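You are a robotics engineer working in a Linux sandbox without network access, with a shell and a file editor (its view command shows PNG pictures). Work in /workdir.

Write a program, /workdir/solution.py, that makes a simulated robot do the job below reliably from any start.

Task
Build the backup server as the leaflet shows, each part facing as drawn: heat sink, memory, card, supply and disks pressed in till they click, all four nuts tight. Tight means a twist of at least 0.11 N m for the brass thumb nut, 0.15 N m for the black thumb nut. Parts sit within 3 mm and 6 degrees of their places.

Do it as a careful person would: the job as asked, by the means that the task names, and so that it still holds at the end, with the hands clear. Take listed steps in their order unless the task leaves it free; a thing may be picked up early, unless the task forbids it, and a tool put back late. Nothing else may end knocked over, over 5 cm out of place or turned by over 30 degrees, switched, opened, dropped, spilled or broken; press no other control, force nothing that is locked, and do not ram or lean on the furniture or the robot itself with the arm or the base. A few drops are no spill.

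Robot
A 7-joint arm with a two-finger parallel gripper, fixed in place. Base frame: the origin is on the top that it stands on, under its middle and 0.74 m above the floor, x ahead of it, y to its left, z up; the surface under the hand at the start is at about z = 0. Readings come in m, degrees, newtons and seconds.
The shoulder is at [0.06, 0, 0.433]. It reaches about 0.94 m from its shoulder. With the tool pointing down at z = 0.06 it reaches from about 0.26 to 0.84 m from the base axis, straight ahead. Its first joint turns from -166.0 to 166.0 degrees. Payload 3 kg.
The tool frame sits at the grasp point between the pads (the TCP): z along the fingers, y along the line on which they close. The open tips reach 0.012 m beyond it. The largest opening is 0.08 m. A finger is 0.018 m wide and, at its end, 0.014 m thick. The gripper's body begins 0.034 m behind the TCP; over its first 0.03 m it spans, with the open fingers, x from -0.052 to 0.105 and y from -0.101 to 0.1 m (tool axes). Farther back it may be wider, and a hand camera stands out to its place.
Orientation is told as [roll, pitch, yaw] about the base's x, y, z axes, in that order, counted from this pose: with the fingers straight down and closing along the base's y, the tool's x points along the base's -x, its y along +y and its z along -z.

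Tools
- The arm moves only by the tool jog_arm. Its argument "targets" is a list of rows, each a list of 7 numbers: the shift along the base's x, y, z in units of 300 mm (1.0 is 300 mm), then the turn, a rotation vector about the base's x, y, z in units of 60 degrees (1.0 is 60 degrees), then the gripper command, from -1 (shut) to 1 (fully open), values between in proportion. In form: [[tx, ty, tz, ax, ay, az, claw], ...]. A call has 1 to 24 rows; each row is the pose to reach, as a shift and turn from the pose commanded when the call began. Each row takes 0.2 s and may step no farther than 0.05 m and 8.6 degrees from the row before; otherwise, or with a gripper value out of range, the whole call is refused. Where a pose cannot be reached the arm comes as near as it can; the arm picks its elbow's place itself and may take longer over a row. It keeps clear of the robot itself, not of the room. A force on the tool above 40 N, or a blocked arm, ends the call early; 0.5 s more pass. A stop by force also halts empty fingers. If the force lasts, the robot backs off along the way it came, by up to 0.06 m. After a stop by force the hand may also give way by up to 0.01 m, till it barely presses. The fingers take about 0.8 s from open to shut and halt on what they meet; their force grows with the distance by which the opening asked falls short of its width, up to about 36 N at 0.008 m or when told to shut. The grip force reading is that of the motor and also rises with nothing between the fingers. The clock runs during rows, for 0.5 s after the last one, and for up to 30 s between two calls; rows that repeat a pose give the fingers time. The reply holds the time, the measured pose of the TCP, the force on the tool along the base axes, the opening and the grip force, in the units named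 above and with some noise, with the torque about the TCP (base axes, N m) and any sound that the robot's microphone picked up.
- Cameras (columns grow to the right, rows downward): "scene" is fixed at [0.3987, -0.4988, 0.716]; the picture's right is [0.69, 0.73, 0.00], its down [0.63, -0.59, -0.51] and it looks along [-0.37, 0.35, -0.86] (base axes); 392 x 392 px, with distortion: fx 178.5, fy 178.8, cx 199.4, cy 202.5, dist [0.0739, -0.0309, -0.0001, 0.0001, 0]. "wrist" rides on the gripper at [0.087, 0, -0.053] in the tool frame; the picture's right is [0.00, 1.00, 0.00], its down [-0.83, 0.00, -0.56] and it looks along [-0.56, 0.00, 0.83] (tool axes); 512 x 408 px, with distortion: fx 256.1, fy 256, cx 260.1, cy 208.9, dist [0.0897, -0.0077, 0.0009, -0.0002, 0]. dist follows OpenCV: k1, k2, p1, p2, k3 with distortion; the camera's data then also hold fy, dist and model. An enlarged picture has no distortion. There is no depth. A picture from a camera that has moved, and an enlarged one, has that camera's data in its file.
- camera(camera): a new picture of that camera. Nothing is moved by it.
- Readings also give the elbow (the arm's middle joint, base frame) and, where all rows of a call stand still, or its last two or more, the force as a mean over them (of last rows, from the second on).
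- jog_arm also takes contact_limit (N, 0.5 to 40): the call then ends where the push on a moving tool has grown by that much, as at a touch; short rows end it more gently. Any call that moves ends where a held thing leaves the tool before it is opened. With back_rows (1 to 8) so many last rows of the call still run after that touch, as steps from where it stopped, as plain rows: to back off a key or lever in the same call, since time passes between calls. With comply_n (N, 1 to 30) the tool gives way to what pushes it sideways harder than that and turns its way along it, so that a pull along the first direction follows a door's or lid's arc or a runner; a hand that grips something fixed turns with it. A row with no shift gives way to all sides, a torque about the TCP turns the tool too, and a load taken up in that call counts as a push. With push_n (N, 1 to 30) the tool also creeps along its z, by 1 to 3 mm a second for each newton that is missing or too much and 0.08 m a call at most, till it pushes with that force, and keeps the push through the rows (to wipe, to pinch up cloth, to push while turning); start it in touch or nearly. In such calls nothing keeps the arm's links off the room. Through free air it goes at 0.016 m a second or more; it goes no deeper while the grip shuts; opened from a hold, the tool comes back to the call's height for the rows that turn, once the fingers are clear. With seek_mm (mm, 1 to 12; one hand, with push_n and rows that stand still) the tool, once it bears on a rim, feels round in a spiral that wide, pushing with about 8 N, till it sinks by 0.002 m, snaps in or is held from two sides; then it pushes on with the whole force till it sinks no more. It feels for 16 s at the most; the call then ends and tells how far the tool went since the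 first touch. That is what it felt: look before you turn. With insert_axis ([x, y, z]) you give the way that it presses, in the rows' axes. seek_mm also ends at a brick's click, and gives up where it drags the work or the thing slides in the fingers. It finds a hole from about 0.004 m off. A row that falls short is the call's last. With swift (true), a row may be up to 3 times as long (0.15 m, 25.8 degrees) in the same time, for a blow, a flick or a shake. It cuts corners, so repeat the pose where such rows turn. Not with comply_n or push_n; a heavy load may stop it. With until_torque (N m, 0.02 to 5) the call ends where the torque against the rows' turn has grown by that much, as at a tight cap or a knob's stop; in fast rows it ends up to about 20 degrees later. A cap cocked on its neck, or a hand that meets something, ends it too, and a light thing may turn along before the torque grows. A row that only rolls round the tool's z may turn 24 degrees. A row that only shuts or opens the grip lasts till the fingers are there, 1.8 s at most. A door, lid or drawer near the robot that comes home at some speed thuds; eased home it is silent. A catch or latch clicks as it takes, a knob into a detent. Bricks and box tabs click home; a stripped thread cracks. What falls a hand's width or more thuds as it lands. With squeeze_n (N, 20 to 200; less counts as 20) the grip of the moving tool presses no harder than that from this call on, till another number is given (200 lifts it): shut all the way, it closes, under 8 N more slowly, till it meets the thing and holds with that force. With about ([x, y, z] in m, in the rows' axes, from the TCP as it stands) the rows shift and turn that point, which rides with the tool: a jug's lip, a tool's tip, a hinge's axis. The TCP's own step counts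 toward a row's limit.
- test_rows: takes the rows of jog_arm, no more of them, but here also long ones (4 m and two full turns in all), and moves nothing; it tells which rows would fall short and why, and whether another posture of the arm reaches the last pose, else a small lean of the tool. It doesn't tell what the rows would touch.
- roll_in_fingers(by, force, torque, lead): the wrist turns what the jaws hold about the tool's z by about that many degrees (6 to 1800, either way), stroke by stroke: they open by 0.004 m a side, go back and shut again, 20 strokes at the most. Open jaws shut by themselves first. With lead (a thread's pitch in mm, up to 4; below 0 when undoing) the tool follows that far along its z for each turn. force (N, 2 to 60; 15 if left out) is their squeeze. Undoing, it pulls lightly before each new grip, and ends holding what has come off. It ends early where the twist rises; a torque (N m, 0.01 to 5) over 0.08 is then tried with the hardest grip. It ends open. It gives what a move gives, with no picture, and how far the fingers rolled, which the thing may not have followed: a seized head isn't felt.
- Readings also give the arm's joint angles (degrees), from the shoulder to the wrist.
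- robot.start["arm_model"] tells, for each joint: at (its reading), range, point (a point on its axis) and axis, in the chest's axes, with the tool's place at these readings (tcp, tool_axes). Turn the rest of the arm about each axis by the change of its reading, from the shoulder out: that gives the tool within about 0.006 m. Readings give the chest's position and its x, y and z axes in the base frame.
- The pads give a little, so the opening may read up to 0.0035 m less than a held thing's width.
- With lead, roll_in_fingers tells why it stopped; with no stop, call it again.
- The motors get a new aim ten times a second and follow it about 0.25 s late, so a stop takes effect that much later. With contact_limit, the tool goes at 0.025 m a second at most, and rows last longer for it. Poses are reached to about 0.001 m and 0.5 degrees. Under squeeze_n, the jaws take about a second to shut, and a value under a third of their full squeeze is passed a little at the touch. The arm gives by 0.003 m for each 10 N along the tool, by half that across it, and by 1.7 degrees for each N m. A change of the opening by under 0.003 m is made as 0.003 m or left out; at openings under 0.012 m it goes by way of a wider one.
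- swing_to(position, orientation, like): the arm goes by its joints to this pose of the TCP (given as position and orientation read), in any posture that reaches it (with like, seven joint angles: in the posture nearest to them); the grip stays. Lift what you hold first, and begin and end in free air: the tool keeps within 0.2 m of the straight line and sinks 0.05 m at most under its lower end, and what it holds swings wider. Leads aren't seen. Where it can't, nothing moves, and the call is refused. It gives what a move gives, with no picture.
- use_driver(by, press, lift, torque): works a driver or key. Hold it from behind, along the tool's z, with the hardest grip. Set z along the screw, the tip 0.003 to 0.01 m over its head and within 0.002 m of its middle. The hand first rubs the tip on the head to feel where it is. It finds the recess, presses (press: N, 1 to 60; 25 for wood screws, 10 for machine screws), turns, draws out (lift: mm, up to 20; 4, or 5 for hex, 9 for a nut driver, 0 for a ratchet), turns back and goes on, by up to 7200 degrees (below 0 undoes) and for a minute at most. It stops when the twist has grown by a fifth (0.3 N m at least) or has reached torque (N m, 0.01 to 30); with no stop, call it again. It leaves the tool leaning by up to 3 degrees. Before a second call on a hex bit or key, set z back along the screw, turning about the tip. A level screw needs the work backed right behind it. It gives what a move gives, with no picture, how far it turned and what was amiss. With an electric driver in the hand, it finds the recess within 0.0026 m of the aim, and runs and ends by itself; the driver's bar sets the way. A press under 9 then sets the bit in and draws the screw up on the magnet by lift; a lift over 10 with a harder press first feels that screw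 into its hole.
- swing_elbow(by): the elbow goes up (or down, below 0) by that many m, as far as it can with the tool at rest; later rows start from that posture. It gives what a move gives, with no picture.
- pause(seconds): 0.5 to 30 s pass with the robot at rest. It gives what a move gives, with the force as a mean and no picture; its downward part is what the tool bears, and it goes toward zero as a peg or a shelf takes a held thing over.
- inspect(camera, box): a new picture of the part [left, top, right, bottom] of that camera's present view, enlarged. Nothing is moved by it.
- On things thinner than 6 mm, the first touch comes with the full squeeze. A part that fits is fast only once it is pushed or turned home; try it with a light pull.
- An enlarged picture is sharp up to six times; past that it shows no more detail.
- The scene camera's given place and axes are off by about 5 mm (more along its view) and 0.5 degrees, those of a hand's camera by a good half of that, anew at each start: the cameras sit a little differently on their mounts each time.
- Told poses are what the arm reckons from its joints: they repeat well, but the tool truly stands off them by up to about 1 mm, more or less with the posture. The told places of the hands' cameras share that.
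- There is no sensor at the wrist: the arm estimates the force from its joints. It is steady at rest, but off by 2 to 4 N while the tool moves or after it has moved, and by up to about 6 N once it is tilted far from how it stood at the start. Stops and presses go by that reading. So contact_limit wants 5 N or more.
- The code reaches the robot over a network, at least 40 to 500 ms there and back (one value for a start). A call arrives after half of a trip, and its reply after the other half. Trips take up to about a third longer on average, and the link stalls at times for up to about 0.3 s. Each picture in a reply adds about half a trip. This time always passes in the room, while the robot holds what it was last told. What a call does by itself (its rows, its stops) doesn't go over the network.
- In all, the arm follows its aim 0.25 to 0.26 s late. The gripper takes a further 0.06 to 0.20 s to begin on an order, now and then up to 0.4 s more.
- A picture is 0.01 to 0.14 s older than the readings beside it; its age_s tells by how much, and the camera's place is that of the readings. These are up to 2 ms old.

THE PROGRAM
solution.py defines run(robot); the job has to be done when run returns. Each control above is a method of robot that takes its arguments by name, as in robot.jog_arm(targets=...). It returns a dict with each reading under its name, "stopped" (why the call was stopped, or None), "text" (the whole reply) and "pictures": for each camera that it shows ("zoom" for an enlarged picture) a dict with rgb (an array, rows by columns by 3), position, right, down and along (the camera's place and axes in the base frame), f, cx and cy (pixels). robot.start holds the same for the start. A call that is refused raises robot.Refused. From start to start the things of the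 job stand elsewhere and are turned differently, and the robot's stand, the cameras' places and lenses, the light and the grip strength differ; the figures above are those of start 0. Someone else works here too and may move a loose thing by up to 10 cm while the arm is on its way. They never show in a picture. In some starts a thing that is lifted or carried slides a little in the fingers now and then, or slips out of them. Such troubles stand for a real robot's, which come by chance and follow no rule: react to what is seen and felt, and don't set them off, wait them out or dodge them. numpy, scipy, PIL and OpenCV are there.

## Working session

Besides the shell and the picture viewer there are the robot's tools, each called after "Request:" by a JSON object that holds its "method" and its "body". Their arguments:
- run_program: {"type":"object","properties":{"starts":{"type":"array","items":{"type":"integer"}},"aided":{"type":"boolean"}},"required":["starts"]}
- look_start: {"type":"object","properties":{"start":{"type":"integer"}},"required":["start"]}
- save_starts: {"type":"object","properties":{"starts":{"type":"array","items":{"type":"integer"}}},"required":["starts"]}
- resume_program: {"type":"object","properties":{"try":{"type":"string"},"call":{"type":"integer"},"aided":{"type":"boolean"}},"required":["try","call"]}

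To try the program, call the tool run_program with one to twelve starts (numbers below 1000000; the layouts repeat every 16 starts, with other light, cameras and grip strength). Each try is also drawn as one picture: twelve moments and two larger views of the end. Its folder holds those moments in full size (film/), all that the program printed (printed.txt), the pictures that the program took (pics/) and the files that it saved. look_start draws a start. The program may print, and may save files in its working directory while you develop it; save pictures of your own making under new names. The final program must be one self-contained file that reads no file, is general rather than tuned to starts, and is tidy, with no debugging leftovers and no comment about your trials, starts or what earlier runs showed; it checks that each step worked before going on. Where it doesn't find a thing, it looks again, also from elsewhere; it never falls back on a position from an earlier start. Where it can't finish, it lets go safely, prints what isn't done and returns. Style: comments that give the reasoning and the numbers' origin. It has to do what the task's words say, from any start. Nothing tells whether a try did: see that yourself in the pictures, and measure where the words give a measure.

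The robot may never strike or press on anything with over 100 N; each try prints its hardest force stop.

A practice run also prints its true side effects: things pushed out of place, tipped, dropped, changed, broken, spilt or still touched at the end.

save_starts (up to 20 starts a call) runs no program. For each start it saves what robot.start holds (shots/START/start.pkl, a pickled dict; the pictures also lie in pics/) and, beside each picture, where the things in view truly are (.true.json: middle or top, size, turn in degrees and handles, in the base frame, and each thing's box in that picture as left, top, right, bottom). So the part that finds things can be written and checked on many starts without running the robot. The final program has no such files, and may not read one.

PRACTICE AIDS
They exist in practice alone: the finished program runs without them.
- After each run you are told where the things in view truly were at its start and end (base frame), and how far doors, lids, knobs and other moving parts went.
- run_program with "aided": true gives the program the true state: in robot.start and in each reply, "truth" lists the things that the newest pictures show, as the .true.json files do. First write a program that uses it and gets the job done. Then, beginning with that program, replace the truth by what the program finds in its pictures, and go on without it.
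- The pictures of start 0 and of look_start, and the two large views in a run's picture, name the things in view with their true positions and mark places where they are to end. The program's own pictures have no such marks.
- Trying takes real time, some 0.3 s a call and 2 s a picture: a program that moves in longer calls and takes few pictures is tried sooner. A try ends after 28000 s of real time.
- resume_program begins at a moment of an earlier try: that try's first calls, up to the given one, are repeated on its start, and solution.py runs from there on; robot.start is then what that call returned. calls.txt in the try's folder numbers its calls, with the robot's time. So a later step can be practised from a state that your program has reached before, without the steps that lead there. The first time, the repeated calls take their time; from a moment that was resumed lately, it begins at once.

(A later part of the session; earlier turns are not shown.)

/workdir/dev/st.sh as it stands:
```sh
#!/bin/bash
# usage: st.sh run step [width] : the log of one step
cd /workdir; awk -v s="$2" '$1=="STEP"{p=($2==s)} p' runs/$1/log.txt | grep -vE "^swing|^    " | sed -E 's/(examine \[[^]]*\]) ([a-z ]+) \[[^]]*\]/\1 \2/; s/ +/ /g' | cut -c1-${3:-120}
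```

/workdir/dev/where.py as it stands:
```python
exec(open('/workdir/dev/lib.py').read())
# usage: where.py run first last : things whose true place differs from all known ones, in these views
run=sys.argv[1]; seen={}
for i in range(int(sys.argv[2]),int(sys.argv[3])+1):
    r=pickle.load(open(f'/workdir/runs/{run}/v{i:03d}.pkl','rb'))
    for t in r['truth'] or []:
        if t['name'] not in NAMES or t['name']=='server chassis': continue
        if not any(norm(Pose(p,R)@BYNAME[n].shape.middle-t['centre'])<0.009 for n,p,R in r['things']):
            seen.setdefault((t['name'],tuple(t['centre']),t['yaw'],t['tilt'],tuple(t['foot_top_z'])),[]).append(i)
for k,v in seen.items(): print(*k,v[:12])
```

View /tmp/m.png

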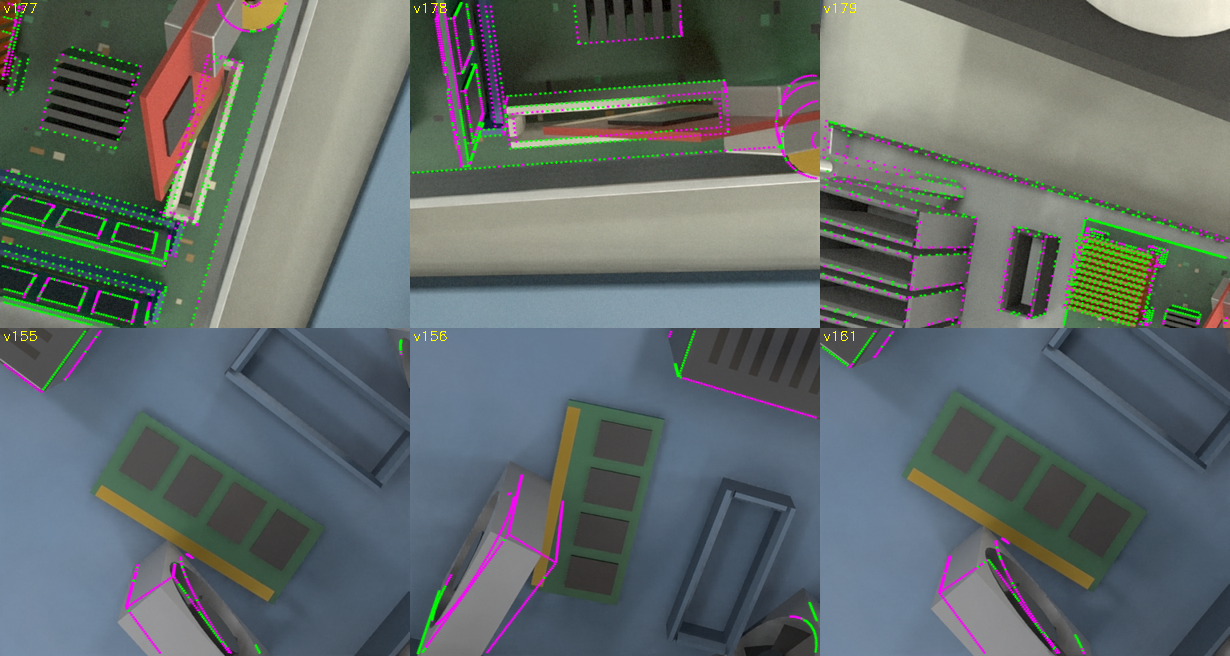

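```bash
cd /workdir; for s in 5 6 7; do dev/st.sh 041_start55 $s 110 | grep -vE "^ (check|edges|slid|depth|examine|hunch|closer|load|base)|^unfold|^pick" | head -44; done; grep -c test_rows runs/041_start55/calls.txt
```

```text
STEP 5 memory module True 26
choose memory module 5.79 cost 0.00 width 68.00 lean 0 yaw -1 4
 gripped 67.30 [-0.09 0.12 0.38]
DROP 699 [272.7 115.3 110.2]
TROUBLE 700 forced drop
choose memory module 5.99 cost 0.00 width 68.00 lean 0 yaw -1 4
 gripped 67.30 [ 0.36 -0.18 0.35]
 lowered [-0.6 -0.12 6.96] [-1.6 -0.9 5.4]
 pushed 12 [-0.3 0.03 5.66] [-0.56 -3.61 9.98] 
 pushed 20 [-0.55 0.13 3.16] [ 0. -4.68 17.71] 
 pushed 28 [-0.45 0.09 -0.04] [ 1.37 -4.3 23.89] heard: snap
 seated v116 0.74 [0.14 0.01 0.22] [0.14 0.07 0.05]
== checkpoint 5 21053 cpu 650.49 t 4516.20 MB 357
STEP 6 memory module True 24
shove memory module [270.12 24.66 66.16] [-11.49 9.64 0. ] True 0 150
 shoved [258.5 34.2 57.8] [ 2. -1.1 1.3] None
TROUBLE 21205 the memory module had to be moved to get a grip on it
TROUBLE 21236 no grip suits the memory module
TROUBLE 21265 no grip suits the memory module
TROUBLE 21297 no grip suits the memory module
TROUBLE 21327 no grip suits the memory module
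TROUBLE 21475 no grip suits the memory module
TROUBLE 21771 no grip suits the memory module
TROUBLE 22031 no grip suits the memory module
FAILED 6 the memory module is not to be found
== checkpoint 6 22456 cpu 1234.11 t 6106.40 MB 594
STEP 7 card True 15
choose card 5.80 cost 0.00 width 13.80 lean 0 yaw 179 4
 gripped 13.40 [ 0.17 -0.4 0.29]
DROP 22480 [235.5 220.5 129.3]
TROUBLE 22481 forced drop
choose card 2.48 cost 2.41 width 46.10 lean 0 yaw 52 896
 gripped 45.10 [-0.09 -0.38 0.2 ]
 rough v439 [0.21, 0.21, 0.21, 0.07, 0.05, 0.08, 0.03, 0.03, 0.04, 0.1, 0.1, 0.06, 0.21, 0.2, 0.2, 0.05, 0.07,
TROUBLE 22639 the card is not seen in the fingers
choose card 2.34 cost 2.41 width 46.10 lean 0 yaw -127 950
 gripped 44.90 [-0.36 0.27 0.59]
 rough v443 [0.75, 0.75, 0.75, 0.16, 0.19, 0.14, 0.09, 0.1, 0.05, 0.14, 0.13, 0.1, 0.75, 0.75, 0.74, 0.09, 0.0
 lowered [-0.29 -0.02 0.96] [-0.8 -1.6 4.7]
choose card 2.29 cost 2.34 width 44.00 lean -40 yaw -90 757
choose card 2.65 cost 2.34 width 44.00 lean -40 yaw -90 581
 gripped 43.30 [-0.38 -0.1 -0.27]
 lowered [0.23 0.7 0.11] [ 0.2 -1.4 2.5]
choose card 5.89 cost 0.00 width 13.80 lean 0 yaw 179 4
TROUBLE 22770 the card is no longer where it was
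shove card [222.79 198.99 41.1 ] [33. 57.16 0. ] False 0 150
 shoved [254.8 255.3 41.5] [-3.9 -5.2 6.5] None
TROUBLE 22795 the card had to be moved to get a grip on it
choose card 4.54 cost 1.13 width 44.00 lean 8 yaw 90 62
 gripped 43.50 [-0.31 -0.23 0.01]
 lowered [-0.24 -0.36 -0.1 ] [0.9 0.3 3.4]
choose card 5.89 cost 0.00 width 13.80 lean 0 yaw 179 4
TROUBLE 22919 the card is no longer where it was
choose card 2.31 cost 2.84 width 45.00 lean -70 yaw 107 691
 gripped 42.80 [-0.31 -0.02 0.36]
 rough v485 [0.38, 0.38, 0.38, 0.1, 0.07, 0.13, 0.08, 0.06, 0.1, 0.06, 0.08, 0.06, 0.38, 0.38, 0.38, 0.07, 0.0
 lowered [ 0.15 -1.06 -2.16] [2.2 1.6 7.9]
choose card 2.47 cost 2.00 width 46.10 lean 0 yaw 77 859
choose card 2.58 cost 2.88 width 44.00 lean 72 yaw -133 1063
 gripped 43.20 [-0.19 -0.09 0.74]
 lowered [0.57 0.73 0.83] [-1.1 -0.6 7. ]
choose card -0.25 cost 3.77 width 51.41 lean 51 yaw -110 2042
choose card 0.54 cost 4.27 width 51.41 lean -23 yaw 83 1935
 gripped 43.50 [0.1 0. 0.37]
 rough v492 [0.79, 0.79, 0.8, 0.17, 0.17, 0.11, 0.07, 0.07, 0.06, 0.08, 0.06, 0.09, 0.8, 0.36, 0.81, 0.12, 0.1
 lowered [-0.26 0.15 10.15] [0.8 0. 3. ]
 felt [-0.59 1.13 -0.05] [ 2.06 0.33 10.7 ] llow a turn about the tool's z of: [60.0, -280.0] the tool went si
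choose card 5.88 cost 0.00 width 13.80 lean 0 yaw 179 4
TROUBLE 23127 the card is no longer where it was
choose card 2.96 cost 2.30 width 46.10 lean 0 yaw 160 862
21840
```

```bash
cd /workdir; dev/st.sh 041_start55 5 110 | grep -vE "^ (check|edges|slid|depth|examine|hunch|load|base)|^pick" | cut -c1-80 | uniq -c | head -30; sed -n 700,704p runs/041_start55/trace.txt | cut -c1-300; grep -v test_rows runs/041_start55/trace.txt | awk '$1>700 && $1<21000' | cut -c1-170 | awk 'NR%12==1' | head -30; dev/st.sh 041_start55 7 150 | grep -E "examine|load|TROUBLE|closer" | sed -n 8,26p
```

```text
      1 STEP 5 memory module True 26
      1 choose memory module 5.79 cost 0.00 width 68.00 lean 0 yaw -1 4
      1  gripped 67.30 [-0.09 0.12 0.38]
      1 DROP 699 [272.7 115.3 110.2]
      1 TROUBLE 700 forced drop
      2 unfold [272.4 115.1 147.2] None
    318 unfold [272.4 115.3 147.2] None
      1 choose memory module 5.99 cost 0.00 width 68.00 lean 0 yaw -1 4
      1  gripped 67.30 [ 0.36 -0.18 0.35]
      1  lowered [-0.6 -0.12 6.96] [-1.6 -0.9 5.4]
      1  pushed 12 [-0.3 0.03 5.66] [-0.56 -3.61 9.98] 
      1  pushed 20 [-0.55 0.13 3.16] [ 0. -4.68 17.71] 
      1  pushed 28 [-0.45 0.09 -0.04] [ 1.37 -4.3 23.89] heard: snap
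      1  seated v116 0.74 [0.14 0.01 0.22] [0.14 0.07 0.05]
      1 == checkpoint 5 21053 cpu 650.49 t 4516.20 MB 357
700 jog_arm 2 {} t 1443.7 [272.7 115.3 110.1] [-0.7, 0.2, -1.3] F [2.1, 0.0, -0.1] T [-0.13, 0.22, 0.22] w 0.0 22.6 q [  -6   20   14  163 -107    6  115] | mean force: [2.13, -0.02, -0.05] / roll: [10.0, -360.0]
701 jog_arm 2 {} t 1444.7 [272.7 115.3 110.1] [-0.7, 0.2, -1.3] F [2.1, 0.0, 0.0] T [-0.11, 0.21, 0.21] w 0.0 22.6 q [  -6   20   14  163 -107    6  115] | mean force: [2.11, -0.01, -0.03] / roll: [10.0, -360.0]
702 jog_arm 2 {} t 1445.7 [272.7 115.3 110.1] [-0.7, 0.2, -1.3] F [2.1, -0.1, 0.0] T [-0.09, 0.2, 0.2] w 0.0 22.3 q [  -6   20   14  163 -107    6  115] | mean force: [2.12, -0.01, -0.02] / roll: [10.0, -360.0]
703 test_rows would fall short: row 1, 2 (row 1: joint 4 at its end (1 is at the shoulder); short by 0.034 m and 0.0 degrees; another posture of the arm reaches the last pose)
704 test_rows would fall short: row 1, 2 (row 1: joint 4 at its end (1 is at the shoulder); short by 0.054 m and 0.0 degrees; another posture of the arm reaches the last pose)
701 jog_arm 2 {} t 1444.7 [272.7 115.3 110.1] [-0.7, 0.2, -1.3] F [2.1, 0.0, 0.0] T [-0.11, 0.21, 0.21] w 0.0 22.6 q [  -6   20   14  163 -107    6  115] | mean force: [2
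1988 jog_arm 6 {} t 1637.0 [272.4 115.3 147.2] [-0.7, 0.2, -1.3] F [0.8, -0.1, -0.2] T [-0.15, -0.08, 0.23] w 0.0 22.9 q [ -6   6  15 174 -72   2  82] | out of reach, app
3512 jog_arm 6 {} t 1862.2 [272.4 115.3 147.2] [-0.7, 0.2, -1.3] F [0.8, -0.2, 0.1] T [-0.11, -0.09, 0.24] w 0.0 23.2 q [ -6   6  15 174 -72   2  82] | out of reach, appr
5036 jog_arm 6 {} t 2087.6 [272.4 115.3 147.2] [-0.7, 0.2, -1.3] F [0.9, -0.3, -0.3] T [-0.11, -0.07, 0.25] w 0.0 22.8 q [ -6   6  15 174 -72   2  82] | out of reach, app
6560 jog_arm 6 {} t 2313.0 [272.4 115.3 147.2] [-0.7, 0.2, -1.3] F [0.7, -0.3, -0.2] T [-0.16, -0.1, 0.27] w 0.0 22.7 q [ -6   6  15 174 -72   2  82] | out of reach, appr
8084 jog_arm 6 {} t 2539.2 [272.4 115.3 147.2] [-0.7, 0.2, -1.3] F [1.0, -0.7, -0.5] T [-0.11, -0.07, 0.28] w 0.0 23.0 q [ -6   6  15 174 -72   2  82] | out of reach, app
9608 jog_arm 6 {} t 2768.0 [272.4 115.3 147.2] [-0.7, 0.2, -1.3] F [0.9, -0.8, -0.2] T [-0.09, -0.1, 0.27] w 0.0 22.7 q [ -6   6  15 174 -72   2  82] | out of reach, appr
11132 jog_arm 6 {} t 2997.1 [272.4 115.3 147.2] [-0.7, 0.2, -1.3] F [0.8, -1.0, 0.3] T [-0.11, -0.13, 0.23] w 0.0 22.9 q [ -6   6  15 174 -72   2  82] | out of reach, app
12656 jog_arm 6 {} t 3224.5 [272.4 115.3 147.2] [-0.7, 0.2, -1.3] F [0.8, -1.0, 0.5] T [-0.04, -0.11, 0.27] w 0.0 22.6 q [ -6   6  15 174 -72   2  82] | out of reach, app
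14180 jog_arm 6 {} t 3452.6 [272.4 115.3 147.2] [-0.7, 0.2, -1.3] F [0.6, -1.0, 0.7] T [-0.04, -0.12, 0.25] w 0.0 22.6 q [ -6   6  15 174 -72   2  82] | out of reach, app
15704 jog_arm 6 {} t 3681.8 [272.4 115.3 147.2] [-0.7, 0.2, -1.3] F [0.6, -1.0, 0.6] T [-0.04, -0.12, 0.27] w 0.0 22.9 q [ -6   6  15 174 -72   2  82] | out of reach, app
17228 jog_arm 6 {} t 3904.1 [272.4 115.3 147.2] [-0.7, 0.2, -1.3] F [0.4, -1.3, 0.7] T [0.0, -0.12, 0.27] w 0.0 23.0 q [ -6   6  15 174 -72   2  82] | out of reach, appro
18752 jog_arm 6 {} t 4133.4 [272.4 115.3 147.2] [-0.7, 0.2, -1.3] F [0.2, -1.5, 0.8] T [0.04, -0.15, 0.26] w 0.0 22.8 q [ -6   6  15 174 -72   2  82] | out of reach, appr
20276 jog_arm 6 {} t 4362.0 [272.4 115.3 147.2] [-0.7, 0.2, -1.3] F [0.3, -1.2, 1.0] T [0.02, -0.1, 0.22] w 0.0 22.7 q [ -6   6  15 174 -72   2  82] | out of reach, appro
 closer v432 2 0.73 0.73 [311. 258. 18.] 175 96
 examine ['v434', 'v435'] memory module [256.68 21.2 15.6 ] 117 80.00
 closer v434 2 0.69 0.41 [270. 27. 18.] 117 80
 examine ['v434', 'v435'] memory module [256.63 21.04 16.25] -63 82.20
 closer v434 2 0.70 0.42 [270. 27. 18.] -63 82
 examine ['v434', 'v435'] memory module [256.61 21.12 15.89] 117 81.10
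 closer v434 2 0.69 0.42 [270. 27. 18.] 117 81
 examine ['v436', 'v437'] memory module [256.73 21.03 15.89] 117 82.10
 closer v436 2 0.69 0.41 [270. 27. 18.] 117 82
 examine ['v436', 'v437'] memory module [256.75 21. 16.02] -63 82.30
 closer v436 2 0.70 0.42 [270. 27. 18.] -63 82
 examine ['v436', 'v437'] memory module [256.74 21. 16.04] 117 82.50
 closer v436 2 0.68 0.41 [270. 27. 18.] 117 83
 examine ['v432', 'v433', 'v438'] card [289.87 249.76 20.99] 178 96.50
TROUBLE 22639 the card is not seen in the fingers
 examine ['v440', 'v441'] card [290.34 248.89 20.76] 175 96.20
 closer v440 2 0.73 0.67 [311. 258. 18.] 175 96
 examine ['v440', 'v441'] card [332.29 267.2 15.09] 0 82.40
 closer v440 2 0.53 0.50 [311. 258. 18.] 0 82
```

```bash
cd /workdir; sed -n 696,699p runs/041_start55/trace.txt | cut -c1-260;  sed -n 703,900p runs/041_start55/trace.txt | sed -E 's/^[0-9]+ //; s/short by [0-9.]+ m and [0-9.]+ degrees/short/' | cut -c1-250 | uniq -c | head -40; grep -v test_rows runs/041_start55/trace.txt | awk '$1>20900 && $1<21040' | cut -c1-170 | head -8; grep -E "^swing" runs/041_start55/log.txt | uniq -c | sort -rn | head -3
```

```text
696 test_rows every row is in reach
697 jog_arm 11 {} t 1439.2 [273.4 114.7 109. ] [-0.7, 0.2, -1.4] F [2.3, 0.4, -0.3] T [-0.15, 0.2, 0.21] w 0.0673 28.7 q [   2   20    6  162 -110    3  119] | mean force: [2.15, 1.14, -1.32] / roll: [0.0, -360.0]
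698 swing_to 0 {} t 1440.4 [272.7 115.2 109.7] [-0.7, 0.2, -1.3] F [1.7, 0.1, 1.7] T [-0.13, 0.02, 0.19] w 0.0673 29.2 q [  -6   20   14  163 -108    6  115] | 
699 jog_arm 3 {} t 1441.8 [272.7 115.3 110.2] [-0.7, 0.2, -1.3] F [2.1, 0.0, 0.0] T [-0.12, 0.22, 0.22] w 0.0801 0.1 q [  -6   20   14  163 -107    6  115] | mean force: [2.1, 0.08, 0.27] / roll: [10.0, -360.0]
     15 test_rows would fall short: row 1, 2 (row 1: joint 4 at its end (1 is at the shoulder); short; another posture of the arm reaches the last pose)
      1 jog_arm 6 {} t 1449.7 [272.4 115.1 147.2] [-0.7, 0.2, -1.3] F [0.8, 0.4, -0.5] T [-0.19, -0.06, 0.2] w 0.0 23.1 q [ -6   6  15 174 -72   2  81] | out of reach, approached as far as the arm can: row 5 (row 5: the arm would meet the robot's body; short
     15 test_rows would fall short: row 1, 2 (row 1: joint 4 at its end (1 is at the shoulder); short; another posture of the arm reaches the last pose)
      1 test_rows would fall short: row 1 (row 1: the arm would meet the robot's body; short; another posture of the arm reaches the last pose)
      2 test_rows would fall short: row 1 (row 1: joint 4 at its end (1 is at the shoulder); short; another posture of the arm reaches the last pose)
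      1 test_rows would fall short: row 1 (row 1: the arm would meet the robot's body; short; another posture of the arm reaches the last pose)
      2 test_rows would fall short: row 1 (row 1: joint 4 at its end (1 is at the shoulder); short; another posture of the arm reaches the last pose)
      1 test_rows would fall short: row 1 (row 1: the arm would meet the robot's body; short; another posture of the arm reaches the last pose)
      2 test_rows would fall short: row 1 (row 1: joint 4 at its end (1 is at the shoulder); short; another posture of the arm reaches the last pose)
      1 test_rows would fall short: row 1 (row 1: the arm would meet the robot's body; short; another posture of the arm reaches the last pose)
      2 test_rows would fall short: row 1 (row 1: joint 4 at its end (1 is at the shoulder); short; another posture of the arm reaches the last pose)
      1 test_rows would fall short: row 1 (row 1: the arm would meet the robot's body; short; another posture of the arm reaches the last pose)
     22 test_rows would fall short: row 1 (row 1: joint 4 at its end (1 is at the shoulder); short; another posture of the arm reaches the last pose)
      1 test_rows would fall short: row 1 (row 1: joint 4 at its end (1 is at the shoulder); short; no clear posture reaches the last pose from here; it does with the tool turned by [-15.0, 0.0, 0.0] degrees about the base axes)
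      2 test_rows would fall short: row 1 (row 1: joint 4 at its end (1 is at the shoulder); short; another posture of the arm reaches the last pose)
      1 test_rows would fall short: row 1 (row 1: joint 4 at its end (1 is at the shoulder); short; no clear posture reaches the last pose from here; it does with the tool turned by [-15.0, 0.0, 0.0] degrees about the base axes)
      2 test_rows would fall short: row 1 (row 1: joint 4 at its end (1 is at the shoulder); short; another posture of the arm reaches the last pose)
      1 test_rows would fall short: row 1 (row 1: joint 4 at its end (1 is at the shoulder); short; no clear posture reaches the last pose from here; it does with the tool turned by [-15.0, 0.0, 0.0] degrees about the base axes)
      2 test_rows would fall short: row 1 (row 1: joint 4 at its end (1 is at the shoulder); short; another posture of the arm reaches the last pose)
      1 test_rows would fall short: row 1 (row 1: joint 4 at its end (1 is at the shoulder); short; no clear posture reaches the last pose from here; it does with the tool turned by [-15.0, 0.0, 0.0] degrees about the base axes)
      6 test_rows would fall short: row 1, 2, 3, 4, 5, 6, 7, 8, 9, 10 (row 1: joint 4 at its end (1 is at the shoulder); short; another posture of the arm reaches the last pose)
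      1 test_rows would fall short: row 1 (row 1: the arm would meet the robot's body; short; another posture of the arm reaches the last pose)
      2 test_rows would fall short: row 1 (row 1: joint 4 at its end (1 is at the shoulder); short; another posture of the arm reaches the last pose)
      1 test_rows would fall short: row 1 (row 1: the arm would meet the robot's body; short; another posture of the arm reaches the last pose)
      2 test_rows would fall short: row 1 (row 1: joint 4 at its end (1 is at the shoulder); short; another posture of the arm reaches the last pose)
      1 test_rows would fall short: row 1 (row 1: the arm would meet the robot's body; short; another posture of the arm reaches the last pose)
      2 test_rows would fall short: row 1 (row 1: joint 4 at its end (1 is at the shoulder); short; another posture of the arm reaches the last pose)
      1 test_rows would fall short: row 1 (row 1: the arm would meet the robot's body; short; another posture of the arm reaches the last pose)
      2 test_rows would fall short: row 1 (row 1: joint 4 at its end (1 is at the shoulder); short; another posture of the arm reaches the last pose)
      1 test_rows would fall short: row 1 (row 1: the arm would meet the robot's body; short; another posture of the arm reaches the last pose)
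     22 test_rows would fall short: row 1 (row 1: joint 4 at its end (1 is at the shoulder); short; another posture of the arm reaches the last pose)
      1 test_rows would fall short: row 1 (row 1: joint 4 at its end (1 is at the shoulder); short; no clear posture reaches the last pose from here; it does with the tool turned by [-15.0, 0.0, 0.0] degrees about the base axes)
      2 test_rows would fall short: row 1 (row 1: joint 4 at its end (1 is at the shoulder); short; another posture of the arm reaches the last pose)
      1 test_rows would fall short: row 1 (row 1: joint 4 at its end (1 is at the shoulder); short; no clear posture reaches the last pose from here; it does with the tool turned by [-15.0, 0.0, 0.0] degrees about the base axes)
      2 test_rows would fall short: row 1 (row 1: joint 4 at its end (1 is at the shoulder); short; another posture of the arm reaches the last pose)
      1 test_rows would fall short: row 1 (row 1: joint 4 at its end (1 is at the shoulder); short; no clear posture reaches the last pose from here; it does with the tool turned by [-15.0, 0.0, 0.0] degrees about the base axes)
      2 test_rows would fall short: row 1 (row 1: joint 4 at its end (1 is at the shoulder); short; another posture of the arm reaches the last pose)
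      1 test_rows would fall short: row 1 (row 1: joint 4 at its end (1 is at the shoulder); short; no clear posture reaches the last pose from here; it does with the tool turned by [-15.0, 0.0, 0.0] degrees about the base axes)
     15 test_rows would fall short: row 1, 2 (row 1: joint 4 at its end (1 is at the shoulder); short; another posture of the arm reaches the last pose)
      1 jog_arm 6 {} t 1468.4 [272.4 115.3 147.2] [-0.7, 0.2, -1.3] F [1.1, 0.4, -0.5] T [-0.2, -0.03, 0.2] w 0.0 23.4 q [ -6   6  15 174 -72   2  82] | out of reach, approached as far as the arm can: row 1 (row 1: joint 4 at its end (1 is at the shoulder); 
20911 jog_arm 6 {} t 4456.3 [272.4 115.3 147.2] [-0.7, 0.2, -1.3] F [0.3, -1.3, 0.7] T [0.02, -0.08, 0.22] w 0.0 22.6 q [ -6   6  15 174 -72   2  82] | out of reach, appr
21023 jog_arm 2 {} t 4474.7 [272.4 115.3 147.2] [-0.7, 0.2, -1.3] F [0.4, -1.1, 0.6] T [0.01, -0.08, 0.23] w 0.077 0.0 q [ -6   6  15 174 -72   2  82] | mean force: [0.28
21025 jog_arm 12 {} t 4478.2 [309.8 244.9  94.8] [0.3, 0.2, -0.4] F [-0.9, -1.2, 2.3] T [-0.05, -0.4, 0.28] w 0.077 0.1 q [ 16  26  13 152 -71   6  99] | roll: [130.0, -3
21027 jog_arm 3 {} t 4479.6 [309.1 245.2  84.8] [0.3, 0.2, -0.4] F [-0.6, -1.7, 1.4] T [0.1, -0.11, 0.01] w 0.077 0.1 q [ 19  28  10 151 -75   5 103] | roll: [130.0, -310
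21028 v113
21029 jog_arm 5 {} t 4483.1 [309.5 245.   54.7] [0.3, 0.2, -0.4] F [-0.3, -0.7, 2.0] T [0.09, 0.02, 0.12] w 0.077 0.0 q [ 25  35   4 145 -87   2 116] | roll: [140.0, -320
21030 jog_arm 6 {'contact_limit': 7} t 4484.9 [310.1 245.1  35.3] [0.1, 0.3, -0.3] F [0.8, -0.6, 1.1] T [-0.05, 0.03, 0.11] w 0.077 0.1 q [  0  43  26 142 -98  18 118] | 
21031 jog_arm 2 {} t 4486.7 [310.1 245.1  35.3] [0.1, 0.3, -0.3] F [0.9, -0.6, 1.3] T [-0.02, 0.03, 0.11] w 0.0673 28.4 q [  0  43  26 142 -98  18 118] | mean force: [0.7
    159 swing [ -6.   6.  15. 174. -72.   2.  82.] 6
     71 swing [  21.   99.  -51.  170. -164.  100.   85.] 6
      5 swing [  18.   99.  -50.  160. -164.   93.   81.] 6
```

```bash
cd /workdir; dev/st.sh 041_start55 7 150 | grep -E "examine|load|TROUBLE|closer|lowered|shove" | sed -n 30,56p | cut -c1-110; python3 dev/where.py 041_start55 444 500 | grep card | cut -c1-200
```

```text
 load v444 0.76 [ 0.24 0.04 -0.25] [0.76 0.59 2.76]
 lowered [-0.29 -0.02 0.96] [-0.8 -1.6 4.7]
 examine ['v445'] card [ 70.45 -334.8 48.68] -26 73.80
 examine ['v446'] card [ 70.22 -334.63 48.69] -24 75.10
 load v447 0.81 [ 0.64 -0.94 0.7 ] [-0.5 -0.01 1.53]
 lowered [0.23 0.7 0.11] [ 0.2 -1.4 2.5]
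 examine ['v448'] card [254.61 247.4 7.57] -91 0.80
 examine ['v449'] card [244.92 242.11 7.91] -88 0.00
 examine ['v450'] card [243.24 246.34 7.92] 90 0.00
TROUBLE 22770 the card is no longer where it was
 examine ['v451', 'v452'] card [244.86 247.58 8.4 ] -90 26.20
 closer v451 2 0.77 0.77 [245. 237. 29.] -90 26
 examine ['v451', 'v452'] card [244.91 247.57 8.41] -90 26.20
 closer v451 2 0.77 0.77 [245. 237. 29.] -90 26
 examine ['v451', 'v452'] card [243.45 244.28 6.97] -90 3.50
 closer v451 2 0.21 0.18 [245. 246. 31.] -90 0
shove card [222.79 198.99 41.1 ] [33. 57.16 0. ] False 0 150
 shoved [254.8 255.3 41.5] [-3.9 -5.2 6.5] None
TROUBLE 22795 the card had to be moved to get a grip on it
 examine ['v453', 'v454'] card [276.6 254.73 33.29] -94 88.00
 closer v453 2 0.18 0.18 [254. 256. 35.] -94 85
 examine ['v453', 'v454'] card [257.37 250.95 59.26] -95 162.90
 closer v453 2 0.20 0.17 [256. 258. 36.] -95 163
 examine ['v453', 'v454'] card [257.92 249.63 0.07] -89 0.50
 closer v453 2 0.14 0.13 [245. 237. 29.] -90 26
 examine ['v463', 'v464'] card [253.81 260.75 13.06] -88 40.80
 closer v463 2 0.79 0.68 [256. 276. 31.] -88 41
network card (0.245, 0.237, 0.029) -90.0 26 (0.005, 0.053) [448, 449, 450, 451, 452]
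network card (0.257, 0.275, 0.031) -88.0 41 (0.007, 0.055) [453, 454, 455, 456, 457, 458, 459, 460, 461, 462, 463, 464]
network card (0.259, 0.185, 0.016) 91.0 120 (-0.004, 0.036) [469, 470, 471, 472, 473, 474, 475, 476, 477, 478, 479, 480]
network card (0.258, 0.186, 0.04) 90.0 119 (0.02, 0.061) [485]
network card (0.083, -0.35, 0.079) -154.0 74 (0.065, 0.093) [492]
network card (0.247, 0.261, 0.018) 92.0 99 (0.008, 0.029) [494, 495, 496, 497, 498]
network card (0.247, 0.262, 0.044) 92.0 98 (0.033, 0.054) [500]
```

```bash
cd /workdir; awk '$1>22700 && $1<22760' runs/041_start55/trace.txt | grep -v test_rows | cut -c1-175 | tail -28; for r in runs/041_*; do echo "== $r"; dev/st.sh $(basename $r) 7 100 | grep -E "^choose|TROUBLE|seated|felt" | sed -E 's/choose card//; s/ [0-9]+$//' | tr '\n' '|' | cut -c1-600; echo; done
```

```text
22717 swing_to 0 {} t 6525.9 [396.3 -35.6 221.3] [31.5, -18.0, 163.6] F [-0.2, 0.3, 2.2] T [-0.08, -0.33, 0.17] w 0.0433 29.4 q [ -13    4   17  149  -29   59 -142] | 
22718 swing_to 0 {} t 6527.7 [355.4 167.1 212.4] [22.8, -20.0, -170.2] F [-1.0, -0.8, 2.3] T [0.07, -0.31, 0.31] w 0.0433 29.0 q [  14    5   21  148  -18   56 -145] | 
22719 swing_to 0 {} t 6529.4 [224.4 306.8 207.1] [14.8, -21.8, -146.2] F [0.1, -3.0, 3.9] T [0.24, -0.07, 0.19] w 0.0433 29.2 q [  41    6   21  148   -6   53 -149] | 
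22720 swing_to 0 {} t 6530.9 [236.7 268.  148.1] [5.6, -35.7, -105.1] F [-1.1, 0.2, 3.5] T [-0.01, -0.2, 0.28] w 0.0433 29.0 q [  52   18    9  146  -20   53 -178] | 
22721 swing_to 0 {} t 6531.9 [243.8 252.1 130.7] [-0.5, -39.9, -89.7] F [-0.8, -0.2, 2.0] T [0.08, -0.18, 0.0] w 0.0433 28.6 q [  56   21    5  145  -24   53 -187] | 
22723 jog_arm 2 {} t 6533.1 [243.8 252.2 130.8] [-0.5, -39.8, -89.7] F [-0.1, -0.3, 1.9] T [0.06, -0.12, -0.06] w 0.0433 29.2 q [  56   21    5  145  -24   53 -187] | mean for
22724 jog_arm 13 {'contact_limit': 7} t 6536.3 [244.2 252.   70.3] [-0.5, -39.8, -89.7] F [-1.5, -0.5, 2.6] T [0.12, -0.15, 0.16] w 0.0433 29.0 q [  56   32    4  141  -28   4
22725 v447
22726 jog_arm 2 {} t 6537.8 [244.9 251.6  64.2] [0.1, -40.1, -91.6] F [-1.7, -1.1, 1.8] T [-0.1, -0.11, 0.21] w 0.0433 28.7 q [  56   33    3  140  -28   46 -182] | roll: [350
22727 jog_arm 2 {} t 6538.8 [244.  252.2  64.2] [0.1, -40.1, -91.6] F [-2.3, -2.2, 2.6] T [0.04, -0.2, 0.19] w 0.0433 29.1 q [  56   33    3  140  -28   46 -182] | roll: [350.
22728 jog_arm 2 {} t 6539.9 [244.7 252.5  63.9] [0.1, -40.1, -91.6] F [-0.8, -2.4, 1.2] T [-0.01, -0.16, 0.08] w 0.0433 28.9 q [  56   34    3  140  -28   47 -182] | roll: [35
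22729 jog_arm 10 {'contact_limit': 7} t 6542.3 [245.1 252.9  50.1] [0.0, -40.1, -91.6] F [0.2, -1.4, 2.5] T [0.14, 0.02, 0.22] w 0.0433 29.0 q [  58   36    2  139  -28   45 -
22730 jog_arm 2 {} t 6543.5 [245.  252.7  50.2] [0.3, -39.8, -91.7] F [-0.1, -0.6, 2.5] T [0.24, -0.09, 0.2] w 0.0495 0.1 q [  58   36    2  139  -28   45 -182] | mean force: 
22731 jog_arm 5 {} t 6545.1 [245.4 265.5  66. ] [0.2, -39.8, -91.7] F [-1.9, 0.7, 0.9] T [0.02, -0.06, -0.06] w 0.0495 0.0 q [  58   34    3  138  -26   48 -182] | roll: [350.
22732 jog_arm 3 {} t 6546.4 [245.6 284.8  88.8] [0.3, -39.8, -91.7] F [0.4, -1.2, 0.4] T [0.13, -0.13, 0.01] w 0.0495 0.1 q [  57   31    5  137  -24   52 -184] | roll: [350.0
22734 jog_arm 4 {} t 6548.1 [245.7 284.6 118.1] [0.3, -39.8, -91.7] F [0.7, -1.1, 1.6] T [-0.01, -0.01, 0.17] w 0.0495 0.1 q [  56   26    6  139  -23   55 -185] | mean force:
22735 jog_arm 2 {} t 6550.1 [245.7 284.5 117.9] [0.3, -39.8, -91.7] F [0.7, -1.2, 1.7] T [0.02, -0.02, 0.18] w 0.0224 0.1 q [  56   26    6  139  -23   55 -185] | mean force: 
22737 jog_arm 19 {} t 6555.0 [232.4 246.3 100. ] [0.4, 0.0, 179.7] F [0.6, 0.2, 2.0] T [-0.08, 0.02, 0.07] w 0.0224 0.2 q [  53   21    8  167   21   -8 -141] | roll: [310.0, 
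22739 jog_arm 3 {} t 6556.3 [232.3 246.3 100.2] [0.4, 0.0, 179.7] F [0.6, 0.1, 1.9] T [-0.08, 0.03, 0.06] w 0.0224 0.0 q [  53   21    8  167   21   -8 -141] | mean force: [0.
22740 v448
22742 jog_arm 7 {} t 6560.3 [232.8 246.  190.2] [0.4, 0.0, 179.7] F [0.4, -0.8, 3.0] T [0.05, 0.06, 0.09] w 0.0224 0.1 q [  83   -6  -33  173  -16   13 -114] | mean force: [0.
22749 swing_to 0 {} t 6562.8 [280.4 274.7 214.7] [-8.6, -1.9, 157.2] F [-1.6, -1.5, 3.0] T [0.04, -0.2, 0.05] w 0.0224 0.0 q [  71   -6  -18  169   16    9 -120] | 
22750 swing_to 0 {} t 6564.3 [321.5 284.7 236.9] [-15.6, -6.3, 135.1] F [-0.9, 1.6, 2.0] T [-0.3, -0.09, 0.08] w 0.0224 0.0 q [  61   -5   -6  165   43    4 -122] | 
22751 swing_to 0 {} t 6565.8 [344.2 276.9 250.9] [-19.1, -12.8, 112.8] F [0.6, 0.1, 1.2] T [-0.18, -0.02, 0.12] w 0.0224 0.0 q [  50   -4    7  161   75    0 -129] | 
22752 swing_to 0 {} t 6567.0 [345.  270.  254.7] [-18.6, -16.8, 99.6] F [0.2, -1.1, 0.9] T [0.02, -0.01, 0.11] w 0.0224 0.0 q [  51   -3    7  159   93   -3 -132] | 
22753 swing_to 0 {} t 6568.6 [295.3 223.8 205.3] [-9.3, -12.0, 70.3] F [1.0, -1.5, 3.5] T [0.16, 0.04, 0.07] w 0.0224 0.0 q [  35    5   26  156  123  -11 -134] | 
22754 swing_to 0 {} t 6570.0 [205.5 205.8 182.5] [0.1, -1.0, 45.4] F [0.2, -0.2, 5.9] T [-0.14, 0.09, 0.1] w 0.0224 0.0 q [  17   13   47  154  148  -19 -132] | 
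22756 v449
== runs/041_start48
 5.79 cost 0.00 width 13.80 lean 0 yaw -179|TROUBLE 1167 forced drop| 0.76 cost 2.28 width 13.80 lean 48 yaw 179| 5.93 cost 0.00 width 13.80 lean 0 yaw -179|TROUBLE 1281 the card is no longer where it was| 3.90 cost 0.88 width 44.00 lean 0 yaw -89| seated v182 0.70 [-0.33 -0.04 0.95] [-0.31 -0.1 -0.2 ]|

== runs/041_start49
 5.78 cost 0.00 width 13.80 lean 0 yaw -177|TROUBLE 1084 forced drop|

== runs/041_start50
 5.98 cost 0.00 width 13.80 lean 0 yaw 177|TROUBLE 768 forced drop| 5.41 cost 0.00 width 13.80 lean 0 yaw 177| seated v163 0.57 [-0.06 -0.13 0.08] [0.04 0.44 0.16]|

== runs/041_start52
 5.80 cost 0.00 width 13.80 lean 0 yaw 180|TROUBLE 748 forced drop|

== runs/041_start53
 5.97 cost 0.00 width 13.80 lean 0 yaw 176|TROUBLE 690 forced drop| 2.86 cost 2.40 width 45.00 lean 90 yaw 87|TROUBLE 746 the part slipped out of the fingers| 4.13 cost 1.80 width 46.10 lean 0 yaw 92| 2.82 cost 1.72 width 13.80 lean -28 yaw 176| seated v156 0.61 [0.07 0.78 1.02] [ 0.07 -0.08 0.03]|

== runs/041_start54
 5.97 cost 0.00 width 13.80 lean 0 yaw 177|TROUBLE 724 forced drop| 5.01 cost 0.00 width 13.80 lean 0 yaw 177| 4.57 cost 0.45 width 13.80 lean 0 yaw 177| 3.95 cost 0.88 width 44.00 lean 0 yaw -93| seated v140 0.73 [ 0.03 0.29 -0.04] [-0.55 -0.06 -0.05]|

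== runs/041_start55
 5.80 cost 0.00 width 13.80 lean 0 yaw 179|TROUBLE 22481 forced drop| 2.48 cost 2.41 width 46.10 lean 0 yaw 52|TROUBLE 22639 the card is not seen in the fingers| 2.34 cost 2.41 width 46.10 lean 0 yaw -127| 2.29 cost 2.34 width 44.00 lean -40 yaw -90| 2.65 cost 2.34 width 44.00 lean -40 yaw -90| 5.89 cost 0.00 width 13.80 lean 0 yaw 179|TROUBLE 22770 the card is no longer where it was|TROUBLE 22795 the card had to be moved to get a grip on it| 4.54 cost 1.13 width 44.00 lean 8 yaw 90| 5.89 cost 0.00 width 13.80 lean 0 yaw 179|TROUBLE 22919 the card is no longer where it was| 2.31 cost 2.84 widt

== runs/041_start56
 6.00 cost 0.00 width 13.80 lean 0 yaw -45|TROUBLE 485 forced drop| 4.01 cost 0.88 width 44.00 lean 0 yaw -135| seated v092 0.75 [-0.08 0.02 0.4 ] [ 0.29 -0.07 -0.36]|

== runs/041_start57
 5.72 cost 0.00 width 13.80 lean 0 yaw -178|TROUBLE 851 forced drop| 5.65 cost 0.00 width 13.80 lean 0 yaw -178| seated v112 0.73 [ 0.28 -0.07 0.62] [-0.46 -0.02 -0.19]|

== runs/041_start59
 5.78 cost 0.00 width 13.80 lean 0 yaw -2|TROUBLE 1403 forced drop| 2.21 cost 2.67 width 44.00 lean 60 yaw -89| 5.87 cost 0.00 width 13.80 lean 0 yaw 178| seated v412 0.73 [0.09 0.46 0.54] [ 0.28 0.31 -0.01]|

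== runs/041_start61
 5.96 cost 0.00 width 13.80 lean 0 yaw -177|TROUBLE 915 forced drop| 5.09 cost 0.00 width 13.80 lean 0 yaw -177| seated v134 0.75 [-0.1 -0.61 -0.2 ] [ 0.32 0.56 -0.2 ]|

== runs/041_start62
 6.00 cost 0.00 width 13.80 lean 0 yaw 180| seated v394 0.70 [-0.17 0.13 0.48] [-0.08 0. -0. ]|
```

```bash
cd /workdir && ls && wc -l src/*.py && cat dev/mk.sh && cat dev/full.py && cat dev/sub.py
```

```text
dev
pics
runs
shots
solution.py
src
src_033
src_034
src_036
src_038
src_039
src_040
src_041
start0
   149 src/10_geometry.py
   457 src/20_arm.py
   526 src/30_vision.py
   158 src/40_parts.py
   477 src/45_scene.py
   514 src/50_handling.py
   330 src/60_building.py
    23 src/70_main.py
  2634 total
#!/bin/bash
# usage: mk.sh program.py [run folder] [checkpoint] ; builds a development solution.py
cd /workdir; cat src/*.py dev/debug.py > solution.py
if [ -n "$2" ]; then echo "STATE = $(cat runs/$2/cp_$3.txt)" >> solution.py; grep -o "'calls': [0-9]*" runs/$2/cp_$3.txt; else echo "STATE = None" >> solution.py; fi
cat $1 >> solution.py; (cd /tmp; python3 /workdir/solution.py) && echo built
STOP = 99
_run, _do, _steps = run, Builder.do, leaflet_steps()
leaflet_steps = lambda: _steps
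def _do_saved(self, step):
    i = _steps.index(step)
    if step.done: return
    if i >= STOP: raise Trouble("STOP")
    if i == 0 and not STATE: checkpoint(self.scene, "s", self)
    if STATE and self.bench is None and STATE.get("bench"): self.bench = Pose(*STATE["bench"])
    LOG("STEP", i, step.kind.name); _do(self, step); checkpoint(self.scene, str(i), self)
Builder.do = _do_saved
def run(robot):
    global Scene
    robot = Counted(robot)
    if STATE:
        scene = restore(robot, STATE); survey = scene.survey
        for step, i in zip(_steps, STATE.get("steps") or []): step.thing, step.done = scene.things[i], True
        scene.set_up = lambda: None
        scene.survey = lambda *a: setattr(scene, "survey", survey)
        Scene = lambda arm: scene
    _run(robot)
def sub(p,*pairs):
    p='/workdir/'+p; s=open(p).read()
    for a,b in pairs:
        assert s.count(a)==1,(p,a,s.count(a))
        s=s.replace(a,b)
    open(p,'w').write(s)
def between(p,a,b,new):
    p='/workdir/'+p; s=open(p).read(); assert s.count(a)==1,(a,s.count(a))
    i=s.index(a); j=s.index(b,i) if b else len(s)
    open(p,'w').write(s[:i]+new+s[j:])
```

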